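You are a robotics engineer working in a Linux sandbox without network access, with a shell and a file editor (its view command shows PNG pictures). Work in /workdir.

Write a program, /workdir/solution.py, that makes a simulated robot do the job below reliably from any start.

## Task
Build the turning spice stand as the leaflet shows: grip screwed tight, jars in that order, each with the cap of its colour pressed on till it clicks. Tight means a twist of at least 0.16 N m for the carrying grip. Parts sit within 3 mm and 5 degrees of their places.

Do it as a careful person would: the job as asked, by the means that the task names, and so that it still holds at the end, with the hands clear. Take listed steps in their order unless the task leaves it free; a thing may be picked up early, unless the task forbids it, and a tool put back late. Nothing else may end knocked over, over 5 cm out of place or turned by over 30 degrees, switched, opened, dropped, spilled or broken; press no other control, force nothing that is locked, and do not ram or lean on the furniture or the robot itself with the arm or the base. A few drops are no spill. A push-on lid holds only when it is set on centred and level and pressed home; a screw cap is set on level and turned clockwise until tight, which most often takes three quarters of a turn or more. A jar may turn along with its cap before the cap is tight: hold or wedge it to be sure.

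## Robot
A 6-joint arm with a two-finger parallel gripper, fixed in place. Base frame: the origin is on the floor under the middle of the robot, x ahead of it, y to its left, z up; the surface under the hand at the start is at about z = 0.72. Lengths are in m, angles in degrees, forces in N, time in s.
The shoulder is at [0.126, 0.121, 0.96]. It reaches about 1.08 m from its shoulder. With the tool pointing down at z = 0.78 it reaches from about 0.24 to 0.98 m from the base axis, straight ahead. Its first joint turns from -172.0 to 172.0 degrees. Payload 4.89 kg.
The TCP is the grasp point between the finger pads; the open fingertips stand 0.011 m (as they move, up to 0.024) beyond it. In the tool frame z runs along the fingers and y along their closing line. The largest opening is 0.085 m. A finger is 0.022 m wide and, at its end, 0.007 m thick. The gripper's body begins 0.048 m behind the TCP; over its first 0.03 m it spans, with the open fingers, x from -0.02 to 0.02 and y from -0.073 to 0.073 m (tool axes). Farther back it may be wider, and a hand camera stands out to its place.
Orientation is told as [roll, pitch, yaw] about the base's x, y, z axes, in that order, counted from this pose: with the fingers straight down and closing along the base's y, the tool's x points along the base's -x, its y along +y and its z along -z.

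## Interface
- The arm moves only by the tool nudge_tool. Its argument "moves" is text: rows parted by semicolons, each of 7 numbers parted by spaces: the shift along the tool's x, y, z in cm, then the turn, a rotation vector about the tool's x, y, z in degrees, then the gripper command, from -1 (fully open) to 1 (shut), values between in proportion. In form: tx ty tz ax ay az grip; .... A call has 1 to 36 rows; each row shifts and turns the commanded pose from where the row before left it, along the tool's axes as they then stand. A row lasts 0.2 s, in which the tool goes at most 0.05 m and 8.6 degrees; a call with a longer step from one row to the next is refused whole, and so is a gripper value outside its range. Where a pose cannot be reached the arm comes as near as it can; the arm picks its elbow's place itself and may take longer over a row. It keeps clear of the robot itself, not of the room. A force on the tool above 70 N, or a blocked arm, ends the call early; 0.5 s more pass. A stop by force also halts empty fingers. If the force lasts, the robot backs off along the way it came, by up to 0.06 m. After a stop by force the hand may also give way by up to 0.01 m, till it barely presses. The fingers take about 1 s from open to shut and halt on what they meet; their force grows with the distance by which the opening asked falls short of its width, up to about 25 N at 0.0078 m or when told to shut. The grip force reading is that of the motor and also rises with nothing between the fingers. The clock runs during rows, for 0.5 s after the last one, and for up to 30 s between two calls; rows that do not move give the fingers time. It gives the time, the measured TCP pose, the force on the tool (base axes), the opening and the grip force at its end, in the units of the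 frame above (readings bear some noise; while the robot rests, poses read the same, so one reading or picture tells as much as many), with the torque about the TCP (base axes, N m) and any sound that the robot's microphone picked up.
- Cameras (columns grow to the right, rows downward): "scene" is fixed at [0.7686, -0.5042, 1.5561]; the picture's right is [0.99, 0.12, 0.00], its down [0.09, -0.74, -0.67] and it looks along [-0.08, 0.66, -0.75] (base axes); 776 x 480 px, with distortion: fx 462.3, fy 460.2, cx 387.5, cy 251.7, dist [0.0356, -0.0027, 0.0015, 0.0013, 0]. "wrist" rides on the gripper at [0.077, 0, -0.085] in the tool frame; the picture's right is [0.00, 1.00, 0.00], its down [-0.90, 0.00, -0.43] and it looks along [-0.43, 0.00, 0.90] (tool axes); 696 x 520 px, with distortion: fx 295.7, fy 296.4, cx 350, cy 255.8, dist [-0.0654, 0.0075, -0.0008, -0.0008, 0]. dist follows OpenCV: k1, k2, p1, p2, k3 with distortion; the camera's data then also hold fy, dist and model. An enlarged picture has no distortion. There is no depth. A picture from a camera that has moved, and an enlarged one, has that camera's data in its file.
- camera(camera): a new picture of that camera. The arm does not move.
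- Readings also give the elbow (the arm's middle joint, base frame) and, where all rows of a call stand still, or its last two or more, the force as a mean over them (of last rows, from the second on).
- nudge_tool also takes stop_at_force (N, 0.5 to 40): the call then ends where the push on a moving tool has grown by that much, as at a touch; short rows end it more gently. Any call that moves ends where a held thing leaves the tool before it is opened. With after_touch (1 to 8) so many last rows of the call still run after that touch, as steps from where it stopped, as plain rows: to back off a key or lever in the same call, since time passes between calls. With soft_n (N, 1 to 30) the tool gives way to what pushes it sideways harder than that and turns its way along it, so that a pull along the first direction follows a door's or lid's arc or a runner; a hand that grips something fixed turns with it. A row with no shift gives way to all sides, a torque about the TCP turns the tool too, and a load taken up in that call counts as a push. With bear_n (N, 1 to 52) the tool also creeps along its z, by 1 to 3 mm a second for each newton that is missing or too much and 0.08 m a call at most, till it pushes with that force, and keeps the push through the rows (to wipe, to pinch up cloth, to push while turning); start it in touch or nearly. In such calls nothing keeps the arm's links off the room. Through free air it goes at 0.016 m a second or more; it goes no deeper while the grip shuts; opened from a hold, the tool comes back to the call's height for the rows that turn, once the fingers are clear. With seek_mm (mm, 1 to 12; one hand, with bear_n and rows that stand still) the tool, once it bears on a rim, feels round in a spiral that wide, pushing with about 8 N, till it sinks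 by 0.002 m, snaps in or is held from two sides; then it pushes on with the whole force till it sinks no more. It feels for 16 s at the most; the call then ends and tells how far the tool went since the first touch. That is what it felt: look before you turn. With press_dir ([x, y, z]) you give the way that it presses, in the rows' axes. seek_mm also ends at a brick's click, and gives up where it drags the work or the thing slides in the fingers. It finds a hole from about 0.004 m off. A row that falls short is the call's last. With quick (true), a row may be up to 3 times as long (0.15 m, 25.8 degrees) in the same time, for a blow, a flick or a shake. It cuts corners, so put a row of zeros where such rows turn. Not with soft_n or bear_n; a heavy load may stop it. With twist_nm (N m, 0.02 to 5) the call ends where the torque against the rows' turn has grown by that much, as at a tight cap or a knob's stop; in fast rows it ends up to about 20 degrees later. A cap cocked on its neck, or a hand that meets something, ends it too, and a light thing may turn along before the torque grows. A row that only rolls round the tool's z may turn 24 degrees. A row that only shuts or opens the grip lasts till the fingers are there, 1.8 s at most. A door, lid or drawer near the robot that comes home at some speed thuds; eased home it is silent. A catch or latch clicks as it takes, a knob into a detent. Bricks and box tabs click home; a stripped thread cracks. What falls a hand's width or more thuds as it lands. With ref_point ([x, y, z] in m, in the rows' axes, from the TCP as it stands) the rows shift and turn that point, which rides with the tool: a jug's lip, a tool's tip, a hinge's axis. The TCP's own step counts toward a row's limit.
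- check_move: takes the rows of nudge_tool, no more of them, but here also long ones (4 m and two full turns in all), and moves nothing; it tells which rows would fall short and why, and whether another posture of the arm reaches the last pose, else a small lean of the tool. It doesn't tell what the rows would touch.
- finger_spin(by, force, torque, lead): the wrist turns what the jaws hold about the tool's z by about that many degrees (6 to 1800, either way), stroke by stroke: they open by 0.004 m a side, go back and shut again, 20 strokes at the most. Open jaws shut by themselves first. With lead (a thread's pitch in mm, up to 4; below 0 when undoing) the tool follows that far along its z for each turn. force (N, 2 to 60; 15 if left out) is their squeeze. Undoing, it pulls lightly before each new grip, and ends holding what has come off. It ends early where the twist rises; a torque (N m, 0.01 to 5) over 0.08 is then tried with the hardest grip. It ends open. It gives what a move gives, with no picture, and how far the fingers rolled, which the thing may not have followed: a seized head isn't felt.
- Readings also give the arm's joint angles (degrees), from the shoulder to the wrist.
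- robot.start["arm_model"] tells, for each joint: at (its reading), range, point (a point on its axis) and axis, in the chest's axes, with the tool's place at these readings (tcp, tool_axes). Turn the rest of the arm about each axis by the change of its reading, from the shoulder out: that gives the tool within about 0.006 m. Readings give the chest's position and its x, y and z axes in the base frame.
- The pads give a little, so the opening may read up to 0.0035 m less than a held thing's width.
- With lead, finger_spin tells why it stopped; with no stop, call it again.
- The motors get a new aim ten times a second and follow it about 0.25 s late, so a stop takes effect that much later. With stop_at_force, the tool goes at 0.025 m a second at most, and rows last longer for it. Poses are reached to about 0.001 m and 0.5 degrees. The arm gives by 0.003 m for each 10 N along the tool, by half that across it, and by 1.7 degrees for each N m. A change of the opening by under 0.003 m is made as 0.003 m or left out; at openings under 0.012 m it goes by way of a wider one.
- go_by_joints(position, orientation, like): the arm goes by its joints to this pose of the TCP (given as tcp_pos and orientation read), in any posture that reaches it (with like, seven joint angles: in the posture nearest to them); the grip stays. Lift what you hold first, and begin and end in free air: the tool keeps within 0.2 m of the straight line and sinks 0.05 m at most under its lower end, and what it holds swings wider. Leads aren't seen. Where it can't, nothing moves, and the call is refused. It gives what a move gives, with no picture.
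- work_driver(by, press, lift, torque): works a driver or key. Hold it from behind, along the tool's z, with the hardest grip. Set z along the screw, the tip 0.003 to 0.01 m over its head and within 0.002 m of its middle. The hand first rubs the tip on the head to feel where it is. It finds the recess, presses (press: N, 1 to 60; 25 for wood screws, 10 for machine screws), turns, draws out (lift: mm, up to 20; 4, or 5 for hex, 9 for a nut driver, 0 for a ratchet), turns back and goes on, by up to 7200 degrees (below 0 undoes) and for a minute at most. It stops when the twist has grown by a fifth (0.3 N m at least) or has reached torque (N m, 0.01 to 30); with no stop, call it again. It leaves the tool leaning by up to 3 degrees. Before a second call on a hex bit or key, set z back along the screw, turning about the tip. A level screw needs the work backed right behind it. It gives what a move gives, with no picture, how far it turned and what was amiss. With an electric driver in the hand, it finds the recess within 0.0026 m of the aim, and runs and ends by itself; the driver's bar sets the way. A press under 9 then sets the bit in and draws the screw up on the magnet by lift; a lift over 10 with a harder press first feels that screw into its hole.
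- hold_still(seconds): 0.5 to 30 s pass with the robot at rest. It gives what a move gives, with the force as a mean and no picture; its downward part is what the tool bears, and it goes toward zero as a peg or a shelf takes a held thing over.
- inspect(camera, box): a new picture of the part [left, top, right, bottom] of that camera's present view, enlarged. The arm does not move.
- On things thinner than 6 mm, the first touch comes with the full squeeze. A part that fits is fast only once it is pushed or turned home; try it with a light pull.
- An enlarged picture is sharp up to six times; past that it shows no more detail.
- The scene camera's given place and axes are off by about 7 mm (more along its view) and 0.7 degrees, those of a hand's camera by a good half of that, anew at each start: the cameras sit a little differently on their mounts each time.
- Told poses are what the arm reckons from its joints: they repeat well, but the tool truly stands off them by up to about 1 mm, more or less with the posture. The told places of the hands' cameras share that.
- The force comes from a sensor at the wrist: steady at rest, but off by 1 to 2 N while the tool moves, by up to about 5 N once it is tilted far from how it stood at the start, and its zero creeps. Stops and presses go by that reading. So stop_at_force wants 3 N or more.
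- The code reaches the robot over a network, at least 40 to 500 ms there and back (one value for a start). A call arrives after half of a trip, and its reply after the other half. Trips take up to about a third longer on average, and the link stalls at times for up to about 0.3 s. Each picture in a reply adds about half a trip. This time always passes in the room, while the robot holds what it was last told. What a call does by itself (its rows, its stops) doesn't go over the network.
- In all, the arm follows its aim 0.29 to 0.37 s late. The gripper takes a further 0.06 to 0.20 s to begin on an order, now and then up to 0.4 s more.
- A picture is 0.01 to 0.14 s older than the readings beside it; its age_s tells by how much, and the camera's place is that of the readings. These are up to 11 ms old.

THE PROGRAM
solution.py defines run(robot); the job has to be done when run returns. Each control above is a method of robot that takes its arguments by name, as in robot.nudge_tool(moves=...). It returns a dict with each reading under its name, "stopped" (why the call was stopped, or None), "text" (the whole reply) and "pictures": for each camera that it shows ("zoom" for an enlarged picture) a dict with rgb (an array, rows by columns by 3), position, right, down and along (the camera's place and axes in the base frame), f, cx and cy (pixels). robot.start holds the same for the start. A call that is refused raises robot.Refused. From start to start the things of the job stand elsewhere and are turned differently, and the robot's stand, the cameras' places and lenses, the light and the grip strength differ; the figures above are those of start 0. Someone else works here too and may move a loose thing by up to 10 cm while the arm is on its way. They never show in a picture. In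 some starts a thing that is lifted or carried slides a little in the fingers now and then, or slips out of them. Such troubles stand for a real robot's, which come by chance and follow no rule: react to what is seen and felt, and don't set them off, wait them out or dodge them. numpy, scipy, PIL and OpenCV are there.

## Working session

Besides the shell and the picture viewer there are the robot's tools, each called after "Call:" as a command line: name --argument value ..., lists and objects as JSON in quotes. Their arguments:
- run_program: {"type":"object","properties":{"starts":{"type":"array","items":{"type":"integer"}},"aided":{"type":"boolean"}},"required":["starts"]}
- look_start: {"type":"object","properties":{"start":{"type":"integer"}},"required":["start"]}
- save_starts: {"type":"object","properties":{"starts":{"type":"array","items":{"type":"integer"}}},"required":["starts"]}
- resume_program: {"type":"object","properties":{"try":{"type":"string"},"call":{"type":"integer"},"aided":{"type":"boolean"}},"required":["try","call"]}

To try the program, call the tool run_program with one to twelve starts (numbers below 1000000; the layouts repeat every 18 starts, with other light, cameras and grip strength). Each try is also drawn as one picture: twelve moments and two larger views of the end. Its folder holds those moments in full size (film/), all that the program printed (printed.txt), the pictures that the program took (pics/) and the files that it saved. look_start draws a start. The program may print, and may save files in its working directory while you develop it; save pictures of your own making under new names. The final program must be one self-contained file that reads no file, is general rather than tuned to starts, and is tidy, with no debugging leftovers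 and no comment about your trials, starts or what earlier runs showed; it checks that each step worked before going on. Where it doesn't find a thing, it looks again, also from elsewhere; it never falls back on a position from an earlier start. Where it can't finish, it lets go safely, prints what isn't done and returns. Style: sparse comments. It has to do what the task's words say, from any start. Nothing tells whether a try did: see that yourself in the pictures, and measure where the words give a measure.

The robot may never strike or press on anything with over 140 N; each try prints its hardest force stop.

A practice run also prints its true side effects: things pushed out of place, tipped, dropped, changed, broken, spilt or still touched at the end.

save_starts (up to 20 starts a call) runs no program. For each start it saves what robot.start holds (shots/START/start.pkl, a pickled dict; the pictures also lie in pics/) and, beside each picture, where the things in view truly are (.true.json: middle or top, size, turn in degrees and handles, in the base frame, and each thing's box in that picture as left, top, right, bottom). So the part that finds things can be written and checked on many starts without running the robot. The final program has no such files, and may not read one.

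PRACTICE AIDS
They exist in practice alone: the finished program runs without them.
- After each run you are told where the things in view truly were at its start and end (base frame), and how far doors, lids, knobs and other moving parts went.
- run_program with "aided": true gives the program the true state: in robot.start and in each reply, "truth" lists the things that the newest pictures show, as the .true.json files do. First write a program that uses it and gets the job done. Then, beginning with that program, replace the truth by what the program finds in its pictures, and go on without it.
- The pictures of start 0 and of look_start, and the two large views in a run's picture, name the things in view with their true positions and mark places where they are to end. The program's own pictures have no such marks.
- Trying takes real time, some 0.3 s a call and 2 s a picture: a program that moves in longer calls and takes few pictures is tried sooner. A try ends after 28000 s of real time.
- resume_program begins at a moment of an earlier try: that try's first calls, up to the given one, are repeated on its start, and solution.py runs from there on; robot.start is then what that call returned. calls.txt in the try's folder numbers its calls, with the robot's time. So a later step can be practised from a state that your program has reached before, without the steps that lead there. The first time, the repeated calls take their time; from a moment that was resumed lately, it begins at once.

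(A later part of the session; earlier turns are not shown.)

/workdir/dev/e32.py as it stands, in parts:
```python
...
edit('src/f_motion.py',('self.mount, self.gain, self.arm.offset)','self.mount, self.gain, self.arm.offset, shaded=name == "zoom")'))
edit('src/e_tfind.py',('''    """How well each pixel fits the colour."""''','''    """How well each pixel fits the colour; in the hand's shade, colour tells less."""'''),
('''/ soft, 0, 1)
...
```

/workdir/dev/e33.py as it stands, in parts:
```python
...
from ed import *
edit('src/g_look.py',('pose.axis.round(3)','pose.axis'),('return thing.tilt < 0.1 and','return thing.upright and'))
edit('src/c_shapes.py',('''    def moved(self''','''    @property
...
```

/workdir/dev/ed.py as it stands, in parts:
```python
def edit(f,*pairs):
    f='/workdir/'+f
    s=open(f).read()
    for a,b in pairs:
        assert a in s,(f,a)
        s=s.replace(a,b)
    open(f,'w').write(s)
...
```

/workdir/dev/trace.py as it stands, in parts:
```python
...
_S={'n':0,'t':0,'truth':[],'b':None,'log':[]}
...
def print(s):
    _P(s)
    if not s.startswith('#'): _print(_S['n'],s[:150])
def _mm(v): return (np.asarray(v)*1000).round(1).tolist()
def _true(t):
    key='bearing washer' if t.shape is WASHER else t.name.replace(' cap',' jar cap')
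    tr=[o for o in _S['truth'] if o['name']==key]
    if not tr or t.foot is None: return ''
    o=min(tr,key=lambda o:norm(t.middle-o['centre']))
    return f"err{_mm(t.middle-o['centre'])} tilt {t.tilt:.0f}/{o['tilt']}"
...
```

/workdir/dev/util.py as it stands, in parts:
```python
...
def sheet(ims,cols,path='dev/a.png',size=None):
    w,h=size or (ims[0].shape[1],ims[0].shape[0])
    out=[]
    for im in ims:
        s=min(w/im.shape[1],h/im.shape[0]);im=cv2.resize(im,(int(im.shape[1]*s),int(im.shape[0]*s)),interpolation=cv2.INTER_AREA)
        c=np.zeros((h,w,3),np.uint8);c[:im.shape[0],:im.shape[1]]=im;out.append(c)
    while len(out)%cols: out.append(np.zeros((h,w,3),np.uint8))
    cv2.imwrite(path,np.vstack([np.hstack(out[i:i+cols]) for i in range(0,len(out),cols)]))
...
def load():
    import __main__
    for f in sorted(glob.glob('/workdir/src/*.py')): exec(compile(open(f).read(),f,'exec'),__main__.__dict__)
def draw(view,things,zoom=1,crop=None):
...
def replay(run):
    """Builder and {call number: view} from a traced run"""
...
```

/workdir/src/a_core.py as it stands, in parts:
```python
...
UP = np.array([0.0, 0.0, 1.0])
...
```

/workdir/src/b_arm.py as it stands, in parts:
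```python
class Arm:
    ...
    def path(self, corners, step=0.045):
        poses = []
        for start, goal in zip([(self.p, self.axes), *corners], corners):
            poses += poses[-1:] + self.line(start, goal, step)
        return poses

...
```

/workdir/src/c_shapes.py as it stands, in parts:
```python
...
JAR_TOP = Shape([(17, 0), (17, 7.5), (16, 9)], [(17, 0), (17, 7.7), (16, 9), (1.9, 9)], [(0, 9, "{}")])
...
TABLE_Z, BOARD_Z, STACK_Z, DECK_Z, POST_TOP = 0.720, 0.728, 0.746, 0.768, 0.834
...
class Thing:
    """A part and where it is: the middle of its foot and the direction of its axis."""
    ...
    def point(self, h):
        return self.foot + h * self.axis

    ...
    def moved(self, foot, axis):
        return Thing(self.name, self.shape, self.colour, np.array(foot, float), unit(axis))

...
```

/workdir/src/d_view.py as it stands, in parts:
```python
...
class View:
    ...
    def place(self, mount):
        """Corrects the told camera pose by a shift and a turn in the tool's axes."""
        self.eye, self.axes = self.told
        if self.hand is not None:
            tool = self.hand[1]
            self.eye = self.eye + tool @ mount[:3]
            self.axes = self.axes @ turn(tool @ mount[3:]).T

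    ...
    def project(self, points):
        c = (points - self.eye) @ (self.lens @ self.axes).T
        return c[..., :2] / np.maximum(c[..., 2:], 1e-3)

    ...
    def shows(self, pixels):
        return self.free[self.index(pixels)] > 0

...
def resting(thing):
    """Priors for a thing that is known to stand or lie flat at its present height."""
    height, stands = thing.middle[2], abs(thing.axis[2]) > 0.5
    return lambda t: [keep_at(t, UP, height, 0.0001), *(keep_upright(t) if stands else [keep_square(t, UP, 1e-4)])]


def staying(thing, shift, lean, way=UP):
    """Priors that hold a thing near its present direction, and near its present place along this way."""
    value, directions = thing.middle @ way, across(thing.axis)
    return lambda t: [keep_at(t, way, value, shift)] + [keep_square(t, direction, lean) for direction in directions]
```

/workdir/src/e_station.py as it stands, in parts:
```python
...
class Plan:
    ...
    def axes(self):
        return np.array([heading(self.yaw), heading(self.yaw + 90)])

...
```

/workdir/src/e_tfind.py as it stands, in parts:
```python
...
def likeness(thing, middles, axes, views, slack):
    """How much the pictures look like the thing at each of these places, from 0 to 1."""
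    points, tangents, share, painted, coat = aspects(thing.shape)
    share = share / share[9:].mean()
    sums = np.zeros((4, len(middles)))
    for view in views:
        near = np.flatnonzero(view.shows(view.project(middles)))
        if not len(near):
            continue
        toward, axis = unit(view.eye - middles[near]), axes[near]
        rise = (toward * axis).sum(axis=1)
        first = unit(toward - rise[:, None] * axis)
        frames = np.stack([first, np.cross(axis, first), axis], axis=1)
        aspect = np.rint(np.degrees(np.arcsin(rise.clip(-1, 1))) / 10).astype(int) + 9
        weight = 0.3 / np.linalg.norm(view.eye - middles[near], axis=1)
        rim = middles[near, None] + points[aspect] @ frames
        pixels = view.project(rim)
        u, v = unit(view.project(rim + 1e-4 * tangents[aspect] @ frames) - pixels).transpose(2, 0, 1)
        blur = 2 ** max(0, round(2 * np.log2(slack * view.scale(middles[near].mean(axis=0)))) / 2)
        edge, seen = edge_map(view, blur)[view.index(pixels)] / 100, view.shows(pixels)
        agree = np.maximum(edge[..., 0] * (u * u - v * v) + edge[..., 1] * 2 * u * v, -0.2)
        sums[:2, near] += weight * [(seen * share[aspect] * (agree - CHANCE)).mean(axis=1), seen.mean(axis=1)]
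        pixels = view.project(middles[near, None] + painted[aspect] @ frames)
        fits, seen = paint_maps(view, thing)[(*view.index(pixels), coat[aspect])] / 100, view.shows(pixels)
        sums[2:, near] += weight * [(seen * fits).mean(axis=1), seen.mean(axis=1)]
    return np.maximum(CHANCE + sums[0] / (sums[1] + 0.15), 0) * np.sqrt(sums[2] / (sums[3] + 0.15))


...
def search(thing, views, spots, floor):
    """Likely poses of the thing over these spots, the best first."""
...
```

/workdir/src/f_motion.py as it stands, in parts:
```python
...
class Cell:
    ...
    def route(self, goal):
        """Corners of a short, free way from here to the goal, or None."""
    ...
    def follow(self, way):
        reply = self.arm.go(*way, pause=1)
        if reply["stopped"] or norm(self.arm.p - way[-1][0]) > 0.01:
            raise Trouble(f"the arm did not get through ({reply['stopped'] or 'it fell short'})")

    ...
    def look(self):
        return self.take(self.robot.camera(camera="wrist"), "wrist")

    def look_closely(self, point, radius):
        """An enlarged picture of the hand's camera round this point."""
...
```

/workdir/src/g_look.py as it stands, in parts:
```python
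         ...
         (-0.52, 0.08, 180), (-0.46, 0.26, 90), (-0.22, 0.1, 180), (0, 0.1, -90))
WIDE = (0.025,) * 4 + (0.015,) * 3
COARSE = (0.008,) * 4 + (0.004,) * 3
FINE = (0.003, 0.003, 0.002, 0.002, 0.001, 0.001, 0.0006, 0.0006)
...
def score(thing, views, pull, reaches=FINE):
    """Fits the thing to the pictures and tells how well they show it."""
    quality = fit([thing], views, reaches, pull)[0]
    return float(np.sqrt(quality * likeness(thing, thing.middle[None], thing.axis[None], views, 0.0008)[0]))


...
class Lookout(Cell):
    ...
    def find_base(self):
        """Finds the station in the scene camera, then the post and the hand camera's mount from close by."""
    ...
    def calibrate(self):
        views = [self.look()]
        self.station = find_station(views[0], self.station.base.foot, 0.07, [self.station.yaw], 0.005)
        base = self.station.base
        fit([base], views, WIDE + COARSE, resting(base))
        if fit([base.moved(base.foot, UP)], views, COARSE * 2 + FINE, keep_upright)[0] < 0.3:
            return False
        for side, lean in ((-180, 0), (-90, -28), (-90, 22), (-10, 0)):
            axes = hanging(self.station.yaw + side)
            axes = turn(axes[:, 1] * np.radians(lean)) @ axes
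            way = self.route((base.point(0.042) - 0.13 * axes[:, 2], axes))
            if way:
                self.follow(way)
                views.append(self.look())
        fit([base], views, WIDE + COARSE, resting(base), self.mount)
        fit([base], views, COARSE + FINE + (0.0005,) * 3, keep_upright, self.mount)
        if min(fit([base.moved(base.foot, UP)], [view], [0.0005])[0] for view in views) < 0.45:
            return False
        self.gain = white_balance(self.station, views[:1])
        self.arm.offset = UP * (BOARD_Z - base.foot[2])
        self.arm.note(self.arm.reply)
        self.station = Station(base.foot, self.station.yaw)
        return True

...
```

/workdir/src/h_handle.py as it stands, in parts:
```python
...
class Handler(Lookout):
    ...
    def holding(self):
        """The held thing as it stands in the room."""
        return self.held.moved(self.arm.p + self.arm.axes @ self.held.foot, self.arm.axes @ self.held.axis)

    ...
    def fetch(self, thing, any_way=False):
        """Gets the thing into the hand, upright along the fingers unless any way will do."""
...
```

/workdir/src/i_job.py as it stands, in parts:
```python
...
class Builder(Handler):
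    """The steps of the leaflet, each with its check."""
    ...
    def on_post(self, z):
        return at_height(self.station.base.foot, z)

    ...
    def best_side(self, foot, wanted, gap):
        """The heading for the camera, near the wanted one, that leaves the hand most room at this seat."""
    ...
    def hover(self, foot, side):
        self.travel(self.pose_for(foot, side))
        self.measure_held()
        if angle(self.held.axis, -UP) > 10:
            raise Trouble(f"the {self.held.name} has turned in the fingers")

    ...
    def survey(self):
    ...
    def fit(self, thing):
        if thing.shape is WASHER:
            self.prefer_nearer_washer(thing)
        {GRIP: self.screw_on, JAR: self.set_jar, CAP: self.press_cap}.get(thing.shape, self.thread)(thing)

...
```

```bash
cd /workdir && cat dev/util.py dev/t40.py dev/t41.py dev/trace.py dev/build.sh
```

```text
import pickle,cv2,numpy as np,glob,json
def sheet(ims,cols,path='dev/a.png',size=None):
    w,h=size or (ims[0].shape[1],ims[0].shape[0])
    out=[]
    for im in ims:
        s=min(w/im.shape[1],h/im.shape[0]);im=cv2.resize(im,(int(im.shape[1]*s),int(im.shape[0]*s)),interpolation=cv2.INTER_AREA)
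        c=np.zeros((h,w,3),np.uint8);c[:im.shape[0],:im.shape[1]]=im;out.append(c)
    while len(out)%cols: out.append(np.zeros((h,w,3),np.uint8))
    cv2.imwrite(path,np.vstack([np.hstack(out[i:i+cols]) for i in range(0,len(out),cols)]))
def bgr(p): return p['rgb'][:,:,::-1].copy()
def load():
    import __main__
    for f in sorted(glob.glob('/workdir/src/*.py')): exec(compile(open(f).read(),f,'exec'),__main__.__dict__)
def draw(view,things,zoom=1,crop=None):
    im=np.clip(view.image[:,:,::-1],0,255).astype(np.uint8)
    o=np.zeros(2)
    if crop:
        u=view.project(things[0].middle if crop is True or np.isscalar(crop) else crop[0]);s=crop if np.isscalar(crop) else crop[1]
        h=int(s*view.scale(things[0].middle));o=np.round(u-h)
        im=cv2.warpAffine(im,np.array([[1,0,-o[0]],[0,1,-o[1]]],float),(2*h,2*h));zoom=420/(2*h)
    im=cv2.resize(im,None,fx=zoom,fy=zoom,interpolation=cv2.INTER_CUBIC)
    for t in things:
        P,_=t.edges(view.eye,max(0.0012,5/zoom/view.scale(t.middle)))
        for u in (view.project(P)-o+.5)*zoom-.5:
            if abs(u).max()<3000: cv2.circle(im,(int(u[0]*16),int(u[1]*16)),10,(255,255,0),-1,cv2.LINE_AA,4)
    return im
def ringfit(thing,views,r,h,reaches=(.0012,.0008,.0005,.0004,.0003,.0003)):
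    import __main__ as M
    r/=1000;h/=1000
    for reach in reaches:
        A=[];b=[]
        for v in views:
            fr=np.column_stack([*M.across(thing.axis),thing.axis]);t=np.linspace(0,6.283,90,endpoint=False)
            rad=np.column_stack([np.cos(t),np.sin(t),0*t]);loc=rad*r+[0,0,h]
            s=thing.shape.in_sight(loc+rad*.0006+[0,0,.0003],fr.T@(v.eye-thing.foot))
            if s.sum()<4: continue
            P=thing.foot+loc[s]@fr.T;Tn=np.column_stack([-np.sin(t),np.cos(t),0*t])[s]@fr.T
            off,way,clear,seen=v.match_edges(P,Tn,reach)
            w=seen*clear/(1+(off/(.35*reach))**2)
            A.append(np.column_stack([(way*(rad[s]@fr.T)).sum(1),way@thing.axis])*w[:,None]);b.append(off*w)
        d=np.linalg.lstsq(np.vstack(A+[np.eye(2)*.3]),np.concatenate(b+[[0,0]]),rcond=None)[0];r+=d[0];h+=d[1]
    return float(round(r*1000,2)),float(round(h*1000,2))
def side(thing,v,R,h0,h1,ppm):
    import __main__ as M
    u=M.unit(np.cross(thing.axis,v.eye-thing.foot))
    a,b=np.meshgrid(np.arange(-R,R,1/ppm),np.arange(h1,h0,-1/ppm))
    im=v.sample(v.image,v.project(thing.foot+(a[...,None]*u+b[...,None]*thing.axis)/1000))[:,:,::-1].clip(0,255).astype(np.uint8).copy()
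    for h in range(0,h1,10):
        y=int((h1-h)*ppm);cv2.line(im,(0,y),(im.shape[1],y),(255,255,255),1);cv2.putText(im,str(h),(0,y-2),0,.4,(0,255,255))
    for r in range(-R//5*5,R,5):
        x=int((r+R)*ppm);cv2.line(im,(x,0),(x,im.shape[0]),(255,255,0) if r%10==0 else (120,120,0),1)
    return im

CAL={0:([1.74,-1.47,-4.77],[.14,-.12,-.26]),2:([-2.12,-1.79,-.77],[.08,-.12,-.51]),3:([.47,.99,-2.89],[.11,-.08,.19]),4:([3.77,2.98,-9.99],[-.02,-.23,.22]),5:([.36,.80,2.53],[-.11,.44,-.19]),9:([2.44,.08,-.15],[.22,-.04,-.33]),10:([-1.74,-1.27,4.56],[.26,-.18,.17]),13:([-4.91,1.90,5.81],[-.39,-.07,-.45]),16:([-.02,-2.40,-.66],[-.31,-.60,-.20])}
POST={0:(.6080,.1986),2:(.4671,.2692),3:(.6793,.1997),4:(.5727,.2335),5:(.5381,.2686),9:(.6440,.1626),10:(.6784,.3400),13:(.6453,.3024),16:(.6444,.2329)}
def readpic(f):
    d=json.load(open(f[:-4]+'.json'));d=dict(d);d['rgb']=cv2.imread(f)[:,:,::-1].copy();return d
def survey(s,run='006'):
    import __main__ as M
    st=pickle.load(open(f'/workdir/shots/{s}/start.pkl','rb'))
    w=st['pictures']['wrist'];A0=M.Rotation.from_euler('xyz',st['orientation'],degrees=True).as_matrix()@M.FINGERS_DOWN
    C0=np.array([w['right'],w['down'],w['along']]);R=C0@A0;t=A0.T@(np.array(w['position'])-st['tcp_pos'])
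    m=np.array([*np.array(CAL[s][0])/1000,*np.radians(CAL[s][1])]);V=[]
    for f in sorted(glob.glob(f'/workdir/runs/{run}_start{s}/pics/*_wrist.png'))[1:]:
        p=readpic(f);C=np.array([p['right'],p['down'],p['along']]);A=C.T@R
        V.append(M.View(p,(np.array(p['position'])-A@t,A,.085),m))
    return V,M.Station(POST[s],-45.),st
def truth(s): return json.load(open(f'/workdir/shots/{s}/pics/000_scene.true.json'))['things']
class Fake:
    def __init__(s,n): s.start=pickle.load(open(f'/workdir/shots/{n}/start.pkl','rb'))
def truepost(s):
    import __main__ as M
    t=[o for o in truth(s) if o['name']=='ball ring'][0];return np.array(t['centre'])-.045*M.heading(-45)-.160*M.heading(45)
def fakeview(c,p,axes,w=.085):
    import __main__ as M
    pic=dict(c.robot.start['pictures']['wrist']);p0,a0=c.wide_pose;R=axes@a0.T
    for k in('right','down','along'): pic[k]=R@np.array(pic[k])
    pic['position']=p+R@(np.array(pic['position'])-p0);return M.View(pic,(p,axes,w))
def recorded(s,folder=None):
    import __main__ as M
    d=pickle.load(open(f"/workdir/runs/{folder or ('007' if s<9 else '008')}_start{s}/log.pkl",'rb'))
    c=M.Builder(Fake(s));c.mount,post=pickle.load(open('/workdir/dev/cal.pkl','rb'))[s];c.station=M.Station(post,d["yaw"]);G={};dz=M.UP*(M.BOARD_Z-post[2])
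    for l in d['log']:
        l['pic']['position']=l['pic']['position']+dz;v=M.View(l['pic'],(l['p']+dz,l['axes'],l['width']),c.mount);v.truth=l['truth'];G.setdefault(l['tag'],[]).append(v)

    M.find_leaflet(c.station,G['round'])
    for k in G:
        for v in G[k] if k!='cal' else []: v.hide(c.station.leaflet_corners(),1)
    c.gain=M.white_balance(c.station,G['round'])
    for vs in G.values():
        for v in vs: v.gain=c.gain
    T={}
    for v in G['round']:
        for o in v.truth: T[o['name']+(str(c.station.local(np.array(o['centre']))[0]<-.15) if 'washer' in o['name'] else '')]=o
    return c,G,list(T.values())
def planned(s):
    import __main__ as M
    d=pickle.load(open(f"/workdir/runs/{('007' if s<9 else '008')}_start{s}/log.pkl",'rb'))
    c=M.Builder(Fake(s));c.mount,post=pickle.load(open('/workdir/dev/cal.pkl','rb'))[s];c.station=M.Station(post,d['yaw'])
    for t,(f,a) in zip(c.things,pickle.load(open(f'/workdir/dev/found{s}.pkl','rb'))): t.foot,t.axis=f,a
    F=pickle.load(open('/workdir/dev/furn.pkl','rb'))[s];c.station.leaflet=M.Plan(F[1],F[2]);c.station.doubt=0
    c.arm.p,c.arm.axes=c.station.place(0,0,1.0),M.hanging(-135)
    return c
def replay(run):
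    """Builder and {call number: view} from a traced run"""
    import __main__ as M
    d=pickle.load(open(f'/workdir/runs/{run}/log.pkl','rb'));s=int(run.split('start')[1])
    c=M.Builder(Fake(s%18));c.mount,c.gain,c.turned=d['mount'],d['gain'],d['turned'];c.station=M.Station(d['post'],d['yaw']);c.station.leaflet=M.Plan(*d['leaflet']);c.station.doubt=0
    files=[f for f in sorted(glob.glob(f'/workdir/runs/{run}/pics/*.png'),key=lambda f:int(f.split('/')[-1].split('_')[0])) if not f.split('/')[-1].startswith('000')]
    assert len(files)==len(d['log']),(len(files),len(d['log']))
    class L(dict):
        def __missing__(s,n):
            f,l=[(f,l) for f,l in zip(files,d['log']) if l['n']==n][0]
            v=M.View(dict(l['pic'],rgb=cv2.imread(f)[:,:,::-1]),(l['p'],l['axes'],l['width']),c.mount,c.gain,l['offset'],l['kind']=='inspect');v.truth=l['truth'];v.held=l['held'];v.kind=l['kind'];s[n]=v;return v
    V=L();V.log=d['log'];return c,V
def tr(v,name): return [o for o in v.truth if o['name']==name][0]
Fake.Refused=type('Refused',(Exception,),{})
Fake.check_move=lambda s,moves:{'text':'every row is in reach'}
import sys,re,time;sys.path.insert(0,'dev')
from util import *
load()
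np.set_printoptions(linewidth=200,suppress=True)
for run in sys.argv[1:]:
    c,V=replay(run);L=open(f'runs/{run}/trace.txt').read()
    n=int(re.search(r"\[(\d+) \d+\] survey",L).group(1));n0=int(re.search(r"\[(\d+) \d+\] find_base",L).group(1))
    cal=[V[l['n']] for l in V.log if l['n']<=n0];dz=V.log[len(cal)]['offset']
    for v in cal: v.told=(v.told[0]+dz,v.told[1]);v.place(c.mount)
    sv=[V[l['n']] for l in V.log if n0<l['n']<=n]
    for v in sv: v.hide(c.station.leaflet_corners(),1)
    line=re.search(r"\] survey.*",L).group(0);T=[]
    for t in c.things:
        m=re.search(t.name+r" \[([-\d.]+), ([-\d.]+)\] t0'",line)
        if m and t.shape in(JAR,CAP):
            p=c.station.place(float(m.group(1))/1000,float(m.group(2))/1000,0);p[2]=c.station.floor(p);T.append(t.moved(p,UP))
    base=c.station.base;m0=c.mount.copy()
    q0=fit(T+[base],sv,FINE,keep_upright);qc=[fit([base.moved(base.foot,UP)],[v],[.0005])[0].round(2) for v in cal]
    m=m0.copy();b0=base.foot.copy();q=fit(T+[base],sv+cal,COARSE+FINE*2,keep_upright,m);q1=fit(T+[base],sv,[.0006],keep_upright);qd=[fit([base.moved(base.foot,UP)],[v],[.0005])[0].round(2) for v in cal]
    print(run,len(cal),'mount',(m0*1000).round(1),'change',((m-m0)*1000).round(1),'base',((base.foot-b0)*1000).round(1),'q',q0.mean().round(2),q1.mean().round(2),np.round(qc,2),np.round(qd,2))
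import sys,re,time;sys.path.insert(0,'dev')
from util import *
load()
np.set_printoptions(linewidth=200,suppress=True)
for run in sys.argv[1:]:
    c,V=replay(run);L=open(f'runs/{run}/trace.txt').read()
    n=int(re.search(r"\[(\d+) \d+\] survey",L).group(1));n0=int(re.search(r"\[(\d+) \d+\] find_base",L).group(1))
    cal=[V[l['n']] for l in V.log if l['n']<=n0];dz=V.log[len(cal)]['offset']
    for v in cal: v.told=(v.told[0]+dz,v.told[1]);v.place(c.mount)
    sv=[V[l['n']] for l in V.log if n0<l['n']<=n]
    for v in sv: v.hide(c.station.leaflet_corners(),1)
    line=re.search(r"\] survey.*",L).group(0);T=[]
    for t in c.things:
        m=re.search(t.name+r" \[([-\d.]+), ([-\d.]+)\] t0'",line)
        if m and t.shape in(JAR,CAP):
            p=c.station.place(float(m.group(1))/1000,float(m.group(2))/1000,0);p[2]=c.station.floor(p);T.append(t.moved(p,UP))
    base=c.station.base;m0=c.mount.copy();b0=base.foot.copy()
    m=m0.copy();t0=time.time();q=fit(T+[base],sv+cal,COARSE+FINE*2,keep_upright,m);t0=time.time()-t0
    m2=m.copy();q=fit(T+[base],sv+cal,FINE*2,keep_upright,m2)
    fit([base],cal,FINE+(.0005,)*3,keep_upright)
    H=[int(k) for k in re.findall(r"\[(\d+) \d+\] measure_held .*-1.0\]",L)][:14]
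    res=[]
    for mm in (m0,m,m2):
        r=[]
        for k in H:
            v=V[k];v.place(mm);nm,f,a=v.held;p,ax,_=v.hand;t=[t for t in c.things if t.name==nm][0];t=t.moved(p+ax@f,ax@a);mid=t.middle
            if t.shape is TURNTABLE: continue
            s=score(t,[v],staying(t,.003,.0005,ax[:,2]));d=ax.T@(t.middle-mid)*1000;r.append([(ax.T@(t.middle-p))[1]*1000,d[0],d[2],s])
        res.append(np.median(r,axis=0).round(2))
    print(run,f'{t0:.0f}s',((m2-m)*1000).round(1),'base',((base.foot-b0)*1000).round(1),'held y,dx,dz,score',*res)


import time as _time, pickle as _pickle
_S={'n':0,'t':0,'truth':[],'b':None,'log':[]}
_print=print;_F=open('trace.txt','w')
def _P(*a): _print(f"[{_S['n']} {_S['t']:.0f}]",*a,flush=True,file=_F)
def print(s):
    _P(s)
    if not s.startswith('#'): _print(_S['n'],s[:150])
def _mm(v): return (np.asarray(v)*1000).round(1).tolist()
def _true(t):
    key='bearing washer' if t.shape is WASHER else t.name.replace(' cap',' jar cap')
    tr=[o for o in _S['truth'] if o['name']==key]
    if not tr or t.foot is None: return ''
    o=min(tr,key=lambda o:norm(t.middle-o['centre']))
    return f"err{_mm(t.middle-o['centre'])} tilt {t.tilt:.0f}/{o['tilt']}"
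class _Robot:
    def __init__(s,r): s.r=r;s.start=r.start;s.Refused=r.Refused
    def __getattr__(s,name):
        def call(**k):
            r=getattr(s.r,name)(**k);_S['n']+=1;_S['t']=r.get('time',_S['t'])
            if r.get('truth') and name in('camera','inspect'): _S['truth']=r['truth']
            extra=[l for l in r['text'].split('\n') if l.startswith(('heard','stopped','fingers','strokes')) or 'seek' in l or 'felt' in l or 'short' in l]
            if name in('camera','inspect'):
                b=_S['b'];_S['log'].append(dict(n=_S['n'],kind=name,p=b.arm.p,axes=b.arm.axes,width=b.arm.width,offset=b.arm.offset,truth=r.get('truth'),pic={k:v for k,v in list(r['pictures'].values())[0].items() if k!='rgb'},
                  held=b.held and (b.held.name,b.held.foot,b.held.axis)))
            elif extra or 'bear_n' in k: _P('   ',name,{a:b for a,b in k.items() if a!='moves'},r.get('ft_force'),'z',r['tcp_pos'][2],' | '.join(l[:(60 if 'changed by' in l else 200)] for l in extra))
            return r
        return call
def _wrap(cls,name,show):
    f=getattr(cls,name)
    def g(self,*a,**k):
        r=f(self,*a,**k);_P(name,show(self,r,*a,**k));return r
    setattr(cls,name,g)
_score=score
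def score(thing,views,pull,reaches=FINE):
    _S['score']=r=_score(thing,views,pull,reaches);_S['last']=thing;_S.setdefault('scores',[]).append(round(r,2));return r
def _sc(n=1): return f"score {_S.get('scores',[])[-n:]}"
_wrap(Builder,'find_base',lambda s,r:(_mm(s.station.base.foot),_mm(s.arm.offset),_mm(s.mount)))
_wrap(Builder,'survey',lambda s,r:(round(s.station.yaw,1),_mm(s.station.local(s.station.leaflet.origin)),[f'{t.name} {_mm(s.station.local(t.middle))} t{t.tilt:.0f}' if t.foot is not None else t.name+' MISSING' for t in s.things if not t.built]))
_wrap(Builder,'look_for',lambda s,r,t,rad:(t.name,rad,r,_mm(s.station.local(t.middle)),round(t.tilt),_true(t)))
_wrap(Builder,'plan_grasp',lambda s,g,t:f'{t.name} cost {g.cost:.0f} rest {g.rest} tool {angle(g.axes[:,2],-UP):.0f} span {g.span} open {g.opening:.3f}')
_wrap(Builder,'pick',lambda s,r,t,g:(t.name,r,_sc(),_true(_S['last']),s.arm.width))
_wrap(Builder,'measure_held',lambda s,r:(_sc(2),_mm(s.held.foot),s.held.axis.round(3).tolist(),_true(s.holding())))
_wrap(Builder,'aim_at',lambda s,r,t,h:(_sc(),_mm(r)))
_wrap(Builder,'lower',lambda s,r,*a,**k:(_mm(r),_mm(s.holding().foot-a[0])))
_wrap(Builder,'feel_in',lambda s,r:_mm(r))
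_wrap(Builder,'seen_on_post',lambda s,r,t,*a:(t.name,r and _mm(r),_sc(),_true(_S['last'])))
_wrap(Builder,'shown_in_place',lambda s,r,t,v:(t.name,r,_sc(2),_mm(_S['last'].foot-s.seat(t)),round(s.turned,1)))
_wrap(Builder,'mark_built',lambda s,r,t:t.name) if 0 else None
_wrap(Builder,'fit',lambda s,r,t:'DONE '+t.name)
_wrap(Builder,'set_aside',lambda s,r,rest:rest)
_init=Builder.__init__
def _new(self,robot): _init(self,robot);_S['b']=self
Builder.__init__=_new
_run=run
def run(robot):
    try: _run(_Robot(robot))
    finally:
        b=_S['b'];_pickle.dump(dict(log=_S['log'],mount=b.mount,gain=b.gain,post=b.station.base.foot,yaw=b.station.yaw,leaflet=(b.station.leaflet.origin,b.station.leaflet.yaw),turned=b.turned),open('log.pkl','wb'))
#!/bin/bash
# usage: build.sh [experiment file]
cd /workdir; cat src/*.py $@ > solution.py; python3 -c "import ast;ast.parse(open('solution.py').read())"
```

```bash
cd /workdir && cat > dev/t42.py <<'E'
import sys,re,time;sys.path.insert(0,'dev')
from util import *
load()
np.set_printoptions(linewidth=200,suppress=True)
run=sys.argv[1]
c,V=replay(run);L=open(f'runs/{run}/trace.txt').read()
n0=int(re.search(r"\[(\d+) \d+\] find_base",L).group(1))
cal=[V[l['n']] for l in V.log if l['n']<=n0];dz=V.log[len(cal)]['offset']
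for v in cal: v.told=(v.told[0]+dz,v.told[1]);v.place(c.mount)
base=c.station.base
print(c.mount*1000,dz,[fit([base.moved(base.foot,UP)],[v],[.0005])[0].round(2) for v in cal])
for v in cal:
    b=base.moved(base.foot,UP);q=fit([b],[v],COARSE+FINE,keep_upright);print(((b.foot-base.foot)*1000).round(1),q,v.eye.round(3),v.hand[1][:,2].round(2), v.hand[1][:,0].round(2))
sheet([draw(v,[base]) for v in cal],3)
E
python3 dev/t42.py 017_start67
```

```text
[  2.21129119   0.10269936   0.70704718 -17.02278305   2.50387677 -12.46644875] [0.         0.         0.00052425] [np.float64(0.92), np.float64(0.73), np.float64(0.85), np.float64(0.77), np.float64(0.74)]
[-0.  -0.1 -0.2] [0.92224789] [0.591 0.237 1.045] [-0. -0. -1.] [-0.71 -0.71  0.  ]
[-0.  -0.   0.3] [0.72971359] [0.598 0.357 0.985] [ 0. -0. -1.] [-0.7   0.71 -0.  ]
[-0.2 -0.1  0.2] [0.84981358] [0.533 0.181 0.923] [ 0.33  0.33 -0.88] [-0.63 -0.62 -0.47]
[ 0.   0.  -0.1] [0.77252255] [0.658 0.305 0.998] [-0.27 -0.26 -0.93] [-0.66 -0.65  0.37]
[ 0.  -0.1 -0.9] [0.79740819] [0.698 0.237 0.986] [ 0.   -0.01 -1.  ] [ 0.57 -0.82  0.01]
```

View /workdir/dev/a.png

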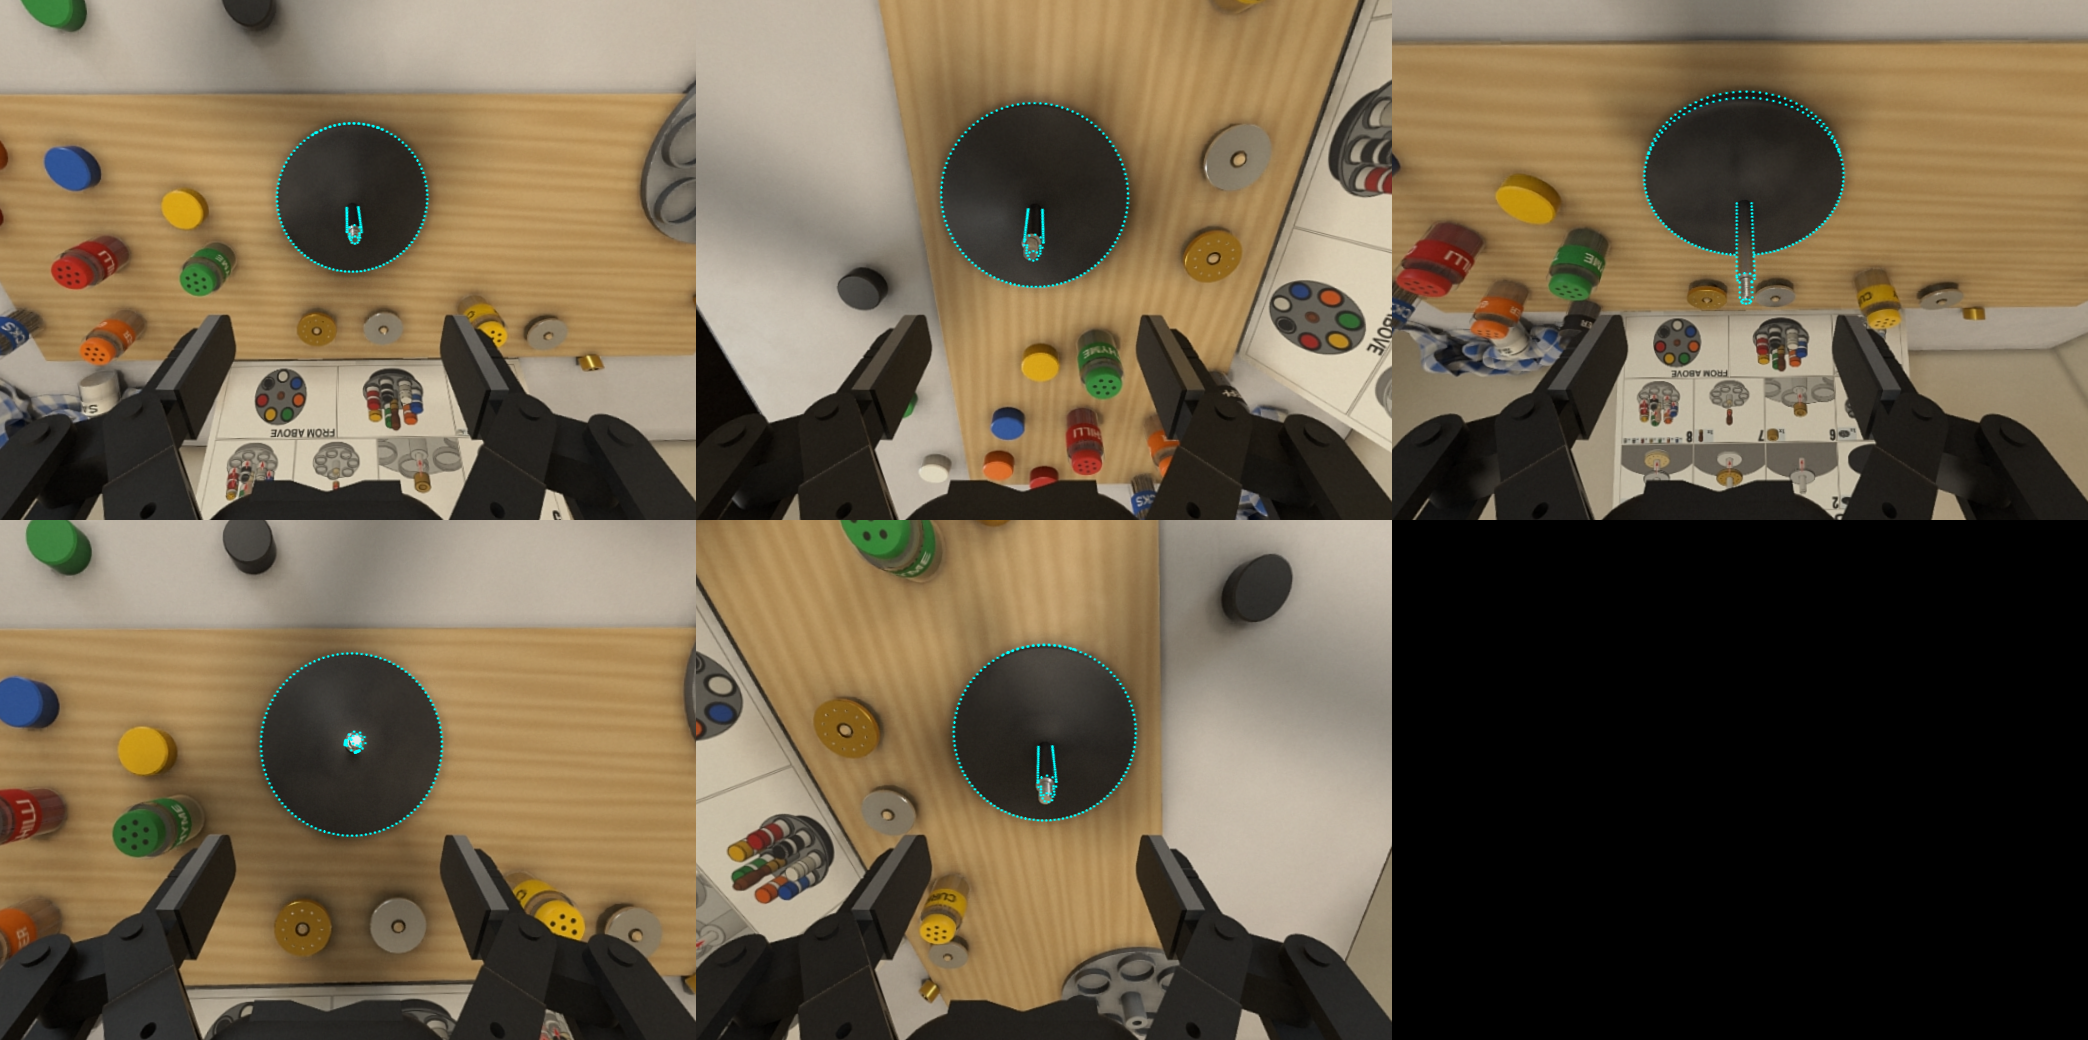

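```bash
cd /workdir && cat >> dev/t42.py <<'E'
top=base.moved(base.foot,UP)
sheet([draw(v,[base],crop=(base.point(.085),.035)) for v in cal]+[draw(v,[],crop=None) if 0 else draw(v,[Thing('x',JAR_TOP,foot=base.foot+[0,0,-5])],crop=None)[:1,:1] for v in cal[:1]],3,size=(420,420))
E
python3 dev/t42.py 017_start67 >/dev/null; grep -n "find_base" runs/01[4-7]*/trace.txt | cut -c1-200
```

```text
runs/014_start18/trace.txt:1:[15 17] find_base ([609.4, 199.3, 728.0], [-0.0, -0.0, -0.1], [1.2, 4.6, -5.8, 3.2, 3.5, -0.5])
runs/014_start19/trace.txt:1:[15 19] find_base ([537.7, 268.9, 728.0], [0.0, 0.0, 0.3], [3.1, -0.5, 1.3, -4.2, -8.2, -5.7])
runs/014_start20/trace.txt:1:[15 18] find_base ([468.1, 269.6, 728.0], [-0.0, -0.0, -0.2], [0.4, 0.8, -3.1, -4.2, -1.7, 7.8])
runs/014_start21/trace.txt:1:[15 21] find_base ([679.9, 197.5, 728.0], [0.0, 0.0, 0.2], [0.4, 2.6, 1.0, 1.3, -6.6, -1.1])
runs/014_start22/trace.txt:1:[15 18] find_base ([572.6, 233.7, 728.0], [0.0, 0.0, 0.0], [0.1, 0.4, -0.4, 4.4, -1.3, -6.1])
runs/014_start23/trace.txt:1:[15 18] find_base ([537.6, 269.5, 728.0], [-0.0, -0.0, -0.1], [0.9, -0.4, -2.5, -2.9, -5.6, 3.5])
runs/015_start24/trace.txt:1:[15 16] find_base ([715.0, 233.3, 728.0], [-0.0, -0.0, -0.1], [-2.4, 0.2, -3.1, 1.9, 2.9, 2.3])
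runs/015_start25/trace.txt:1:[15 20] find_base ([573.3, 233.6, 728.0], [-0.0, -0.0, -0.4], [-3.9, 0.0, 6.8, -8.5, -1.0, -6.5])
runs/015_start26/trace.txt:1:[15 20] find_base ([609.8, 340.4, 728.0], [-0.0, -0.0, -0.4], [-1.5, 2.0, 4.0, -5.4, 6.0, -5.1])
runs/015_start27/trace.txt:1:[15 17] find_base ([644.7, 164.1, 728.0], [0.0, 0.0, 0.8], [1.9, 0.7, -3.4, 3.5, -4.6, -3.8])
runs/015_start28/trace.txt:1:[15 19] find_base ([679.9, 340.4, 728.0], [-0.0, -0.0, -0.4], [1.0, 0.3, -3.2, 1.1, -4.6, 1.3])
runs/015_start29/trace.txt:1:[15 20] find_base ([645.1, 163.1, 728.0], [-0.0, -0.0, -0.3], [1.6, 5.8, -3.9, 6.2, 2.8, -5.1])
runs/015_start30/trace.txt:1:[15 18] find_base ([467.8, 269.5, 728.0], [0.0, 0.0, 0.2], [-6.6, -0.3, 5.3, 2.4, -5.5, -3.9])
runs/015_start31/trace.txt:1:[15 18] find_base ([644.3, 305.3, 728.0], [-0.0, -0.0, -0.2], [-5.0, 2.5, 0.5, -4.9, 3.1, 5.9])
runs/015_start32/trace.txt:1:[15 20] find_base ([573.3, 234.6, 728.0], [0.0, 0.0, 0.2], [1.4, 3.2, -3.8, 3.2, 0.9, -4.8])
runs/015_start33/trace.txt:1:[15 20] find_base ([572.6, 235.1, 728.0], [-0.0, -0.0, -0.4], [-2.5, -1.5, 6.0, -1.4, 0.4, 3.3])
runs/015_start34/trace.txt:1:[15 17] find_base ([645.1, 234.9, 728.0], [-0.0, -0.0, -1.2], [1.8, 0.4, -3.2, -5.4, 9.9, 4.6])
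runs/015_start35/trace.txt:1:[15 17] find_base ([537.8, 269.3, 728.0], [-0.0, -0.0, -0.4], [-6.1, 2.7, -0.3, 1.9, 3.3, 13.8])
runs/016_start44/trace.txt:1:[15 18] find_base ([609.0, 340.3, 728.0], [-0.0, -0.0, -0.6], [0.8, 0.3, -2.7, -3.0, 3.4, 5.7])
runs/016_start47/trace.txt:1:[15 17] find_base ([643.5, 163.9, 728.0], [0.0, 0.0, 0.0], [-0.0, -3.4, 2.1, 3.8, 2.7, -1.9])
runs/016_start48/trace.txt:1:[15 22] find_base ([465.7, 269.7, 728.0], [0.0, 0.0, 0.1], [-3.2, -0.6, 4.0, -1.1, -7.5, -2.8])
runs/016_start49/trace.txt:1:[15 20] find_base ([644.3, 304.8, 728.0], [0.0, 0.0, 0.2], [0.6, 0.1, -2.8, -3.0, -13.0, -10.9])
runs/016_start50/trace.txt:1:[15 18] find_base ([574.1, 233.7, 728.0], [-0.0, -0.0, -0.4], [2.7, -1.9, -6.9, -5.0, 1.8, -5.1])
runs/016_start51/trace.txt:1:[15 21] find_base ([574.1, 234.5, 728.0], [-0.0, -0.0, -1.4], [0.6, -3.4, 4.0, 2.7, 0.6, 3.0])
runs/016_start52/trace.txt:1:[15 20] find_base ([644.1, 233.2, 728.0], [0.0, 0.0, 0.3], [2.7, -4.2, -4.9, 4.0, 4.1, -0.2])
runs/016_start53/trace.txt:1:[15 20] find_base ([539.0, 268.5, 728.0], [-0.0, -0.0, -0.2], [-2.7, 2.3, -1.2, -8.7, 4.9, -10.0])
runs/017_start63/trace.txt:1:[15 18] find_base ([644.5, 162.8, 728.0], [-0.0, -0.0, -0.3], [2.2, 0.2, -2.3, -3.0, -1.3, -5.6])
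runs/017_start64/trace.txt:1:[15 19] find_base ([678.9, 340.3, 728.0], [0.0, 0.0, 0.1], [-2.3, -2.5, 12.6, -3.3, 2.3, 2.1])
runs/017_start65/trace.txt:1:[15 18] find_base ([645.1, 164.0, 728.0], [-0.0, -0.0, -0.8], [3.1, -1.4, -8.0, 0.9, -3.8, 2.0])
runs/017_start66/trace.txt:1:[15 22] find_base ([466.5, 270.2, 728.0], [-0.0, -0.0, -0.4], [1.6, -1.5, -2.5, 0.4, -2.6, -19.7])
runs/017_start67/trace.txt:1:[15 17] find_base ([646.4, 303.3, 728.0], [0.0, 0.0, 0.5], [2.2, 0.1, 0.7, -17.0, 2.5, -12.5])
runs/017_start68/trace.txt:1:[15 17] find_base ([573.2, 233.6, 728.0], [0.0, 0.0, 0.7], [1.1, 1.1, -1.6, 6.8, -5.0, 2.5])
runs/017_start69/trace.txt:1:[15 19] find_base ([573.8, 234.1, 728.0], [0.0, 0.0, 0.3], [-2.9, -1.3, 7.9, -4.4, -0.2, -2.2])
runs/017_start70/trace.txt:1:[15 20] find_base ([644.5, 234.1, 728.0], [-0.0, -0.0, -0.5], [0.8, -1.6, 0.0, -3.5, 2.1, 0.9])
runs/017_start71/trace.txt:1:[15 16] find_base ([538.1, 269.5, 728.0], [-0.0, -0.0, -0.3], [-5.2, 1.1, -0.7, -1.1, -0.3, -4.3])
```

View /workdir/dev/a.png

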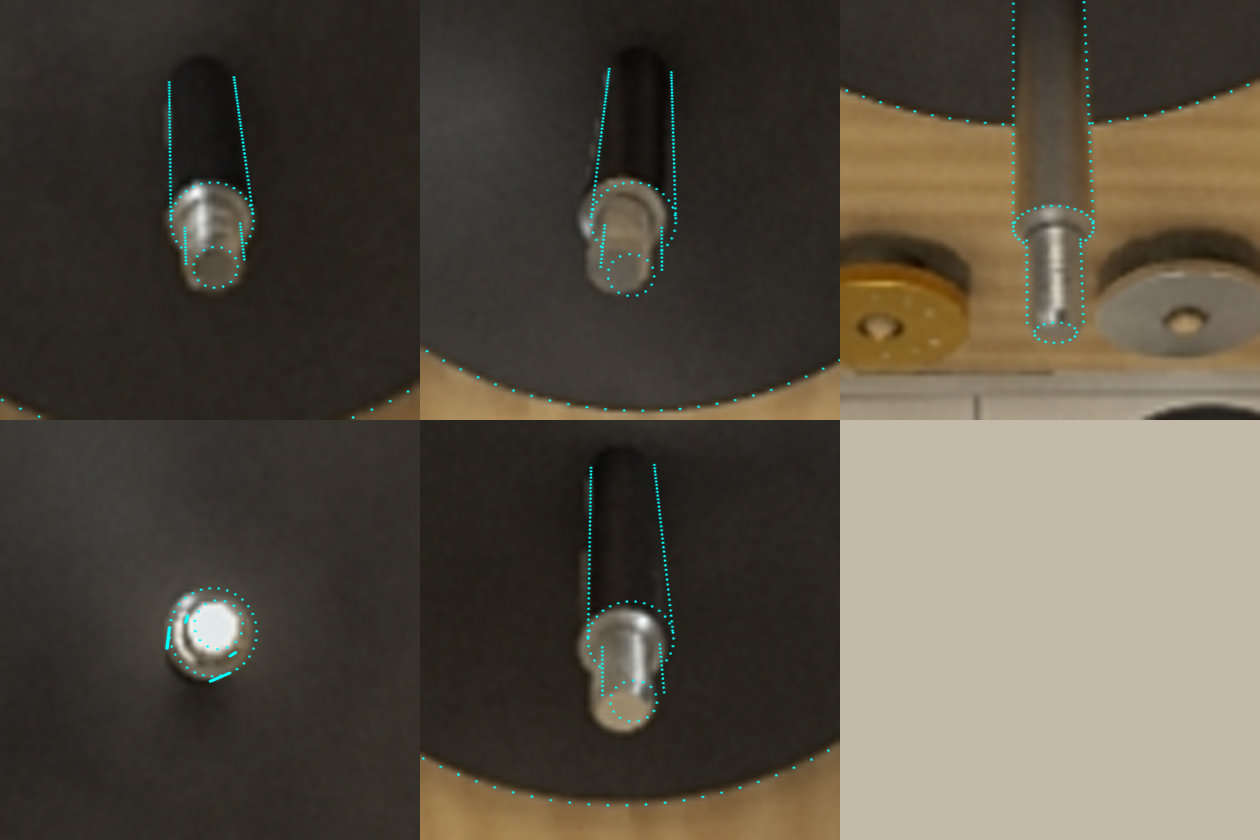

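```bash
cd /workdir && cat > /tmp/e.py <<'E'
import sys;sys.path.insert(0,'/workdir/dev')
from ed import *
edit('g_look.py',
('''WIDE = (0.025,) * 4''','''# The looks at the base that tell the camera's mount: heading, lean, distance, and shift along the board.
SIGHTINGS = ((-180, 0, 0.34, 0), (-180, 0, 0.11, 0), (-90, 0, 0.17, -0.17), (-90, -28, 0.13, 0), (-90, 22, 0.13, 0),
             (-90, 0, 0.17, 0.17), (-10, 0, 0.11, 0), (-10, 0, 0.34, 0))
WIDE = (0.025,) * 4'''),
('''        for side, lean in ((-180, 0), (-90, -28), (-90, 22), (-10, 0)):
''','''        enlarged = []
        for side, lean, distance, shift in SIGHTINGS:
'''),
('''            way = self.route((base.point(0.042) - 0.13 * axes[:, 2], axes))
            if way:
                self.follow(way)
                views.append(self.look())
        fit([base], views, WIDE + COARSE, resting(base), self.mount)
        fit([base], views, COARSE + FINE + (0.0005,) * 3, keep_upright, self.mount)
''','''            way = self.route((base.point(0.042) + shift * self.station.axes[0] - distance * axes[:, 2], axes))
            if way:
                self.follow(way)
                views.append(self.look())
                if distance < 0.15:
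                    enlarged.append(self.look_closely(base.point(0.09), 0.025))
        fit([base], views, WIDE + COARSE, resting(base), self.mount)
        fit([base], views, COARSE + FINE, keep_upright, self.mount)
        for view in enlarged:
            view.place(self.mount)
        fit([base], views + enlarged, FINE[2:] + (0.0005,) * 3, keep_upright, self.mount)
'''))
E
cat dev/ed.py; sed -n 1,60p src/e_station.py
```

```text
def edit(f,*pairs):
    f='/workdir/'+f
    s=open(f).read()
    for a,b in pairs:
        assert a in s,(f,a)
        s=s.replace(a,b)
    open(f,'w').write(s)
def swap(f,start,end,new):
    f='/workdir/'+f
    s=open(f).read();i=s.index(start);j=s.index(end,i+1) if end else len(s)
    s=s[:i]+new+s[j:]
    open(f,'w').write(s)


# ---------------------------------------------------------------- the work place

# Outlines as (x from, x to, y from, y to), measured from the post: x along the board, y towards the leaflet.
BOARD = (-0.490, 0.430, -0.105, 0.225)
TABLE = (-0.625, 0.565, -0.355, 0.428)
LEAFLET = (-0.2415, 0.1815, 0.230, 0.428)
LEAFLET_LEAN, LEAFLET_TOP = 0.566, 0.99
WALLS = (-0.63, 0.435)
PEGS = ((-0.040, 0.160), (0.045, 0.160), (-0.255, 0.173))
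PEG = Shape([(12, 0), (12, 12), (4.5, 12.01), (4.5, 20)], [(12, 12)], hull=[(12, 0, 12), (4.5, 0, 20)])


def card_at(z):
    return LEAFLET[2] + LEAFLET_LEAN * (z - TABLE_Z - 0.004), z


def outside(xy, outline):
    """Signed distance to a rectangle."""
    x = np.maximum(outline[0] - xy[..., 0], xy[..., 0] - outline[1])
    y = np.maximum(outline[2] - xy[..., 1], xy[..., 1] - outline[3])
    return corner_distance(x, y)


def corner_distance(a, b):
    return np.hypot(np.maximum(a, 0), np.maximum(b, 0)) + np.minimum(np.maximum(a, b), 0)


def distance_to(thing, points):
    rel = points - thing.foot
    h = rel @ thing.axis
    r = np.sqrt(np.maximum((rel * rel).sum(axis=-1) - h * h, 0))
    return np.min([corner_distance(r - radius, np.maximum(low - h, h - high))
                   for radius, low, high in thing.shape.hull], axis=0)


class Plan:
    """Level axes that are turned by `yaw` about an origin."""

    def __init__(self, origin, yaw):
        self.origin, self.yaw = origin, yaw

    @property
    def axes(self):
        return np.array([heading(self.yaw), heading(self.yaw + 90)])

    def local(self, points):
        return (points - self.origin) @ self.axes.T

    def place(self, x, y, z):
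        return at_height(self.origin + np.array([x, y]) @ self.axes, z)


class Station(Plan):
    """The table with its board, base and leaflet."""

    def __init__(self, post, yaw):
        super().__init__(at_height(post, BOARD_Z), yaw)
        self.base = Thing("base", BASE, foot=self.origin)
```

```bash
cd /workdir && sed -i "s#edit('g_look.py'#edit('src/g_look.py'#" /tmp/e.py && python3 /tmp/e.py && cat > /tmp/e2.py <<'E'
import sys;sys.path.insert(0,'/workdir/dev')
from ed import *
edit('src/e_tfind.py',('''        near = np.flatnonzero(view.shows(view.project(middles)))
''','''        near = np.flatnonzero((np.abs(2 * view.project(middles) / view.size - 1) < 1).all(axis=1))
'''))
E
python3 /tmp/e2.py; cat > dev/x_cal.py <<'E'


def _build(self):
    self.find_base();self.survey()
    for thing in (self.stack[1],):
        self.fetch(thing)
        top=self.on_post(POST_TOP);side=self.best_side(top,self.station.yaw-90,.012)
        self.hover(top+.016*UP,side)
        t=self.holding();v=self.look_closely(t.middle,t.shape.size+.012)
        s=score(t,[v],staying(t,.003,.0005,self.arm.axes[:,2]))
        print('HELD free '+str((_mm(self.arm.axes.T@(t.middle-self.arm.p)),round(s,2),_true(t))))
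        o=[o for o in _S['truth'] if o['name']==thing.name][0]
        print('true in tool '+str(_mm(self.arm.axes.T@(o['centre']-self.arm.p)))+' mount '+str(_mm(self.mount)))
    self.free_the_hand=self.withdraw=lambda:None
    raise SystemExit
Builder.build=_build
E
bash dev/build.sh dev/trace.py dev/x_cal.py
```

```text
(no output)
```

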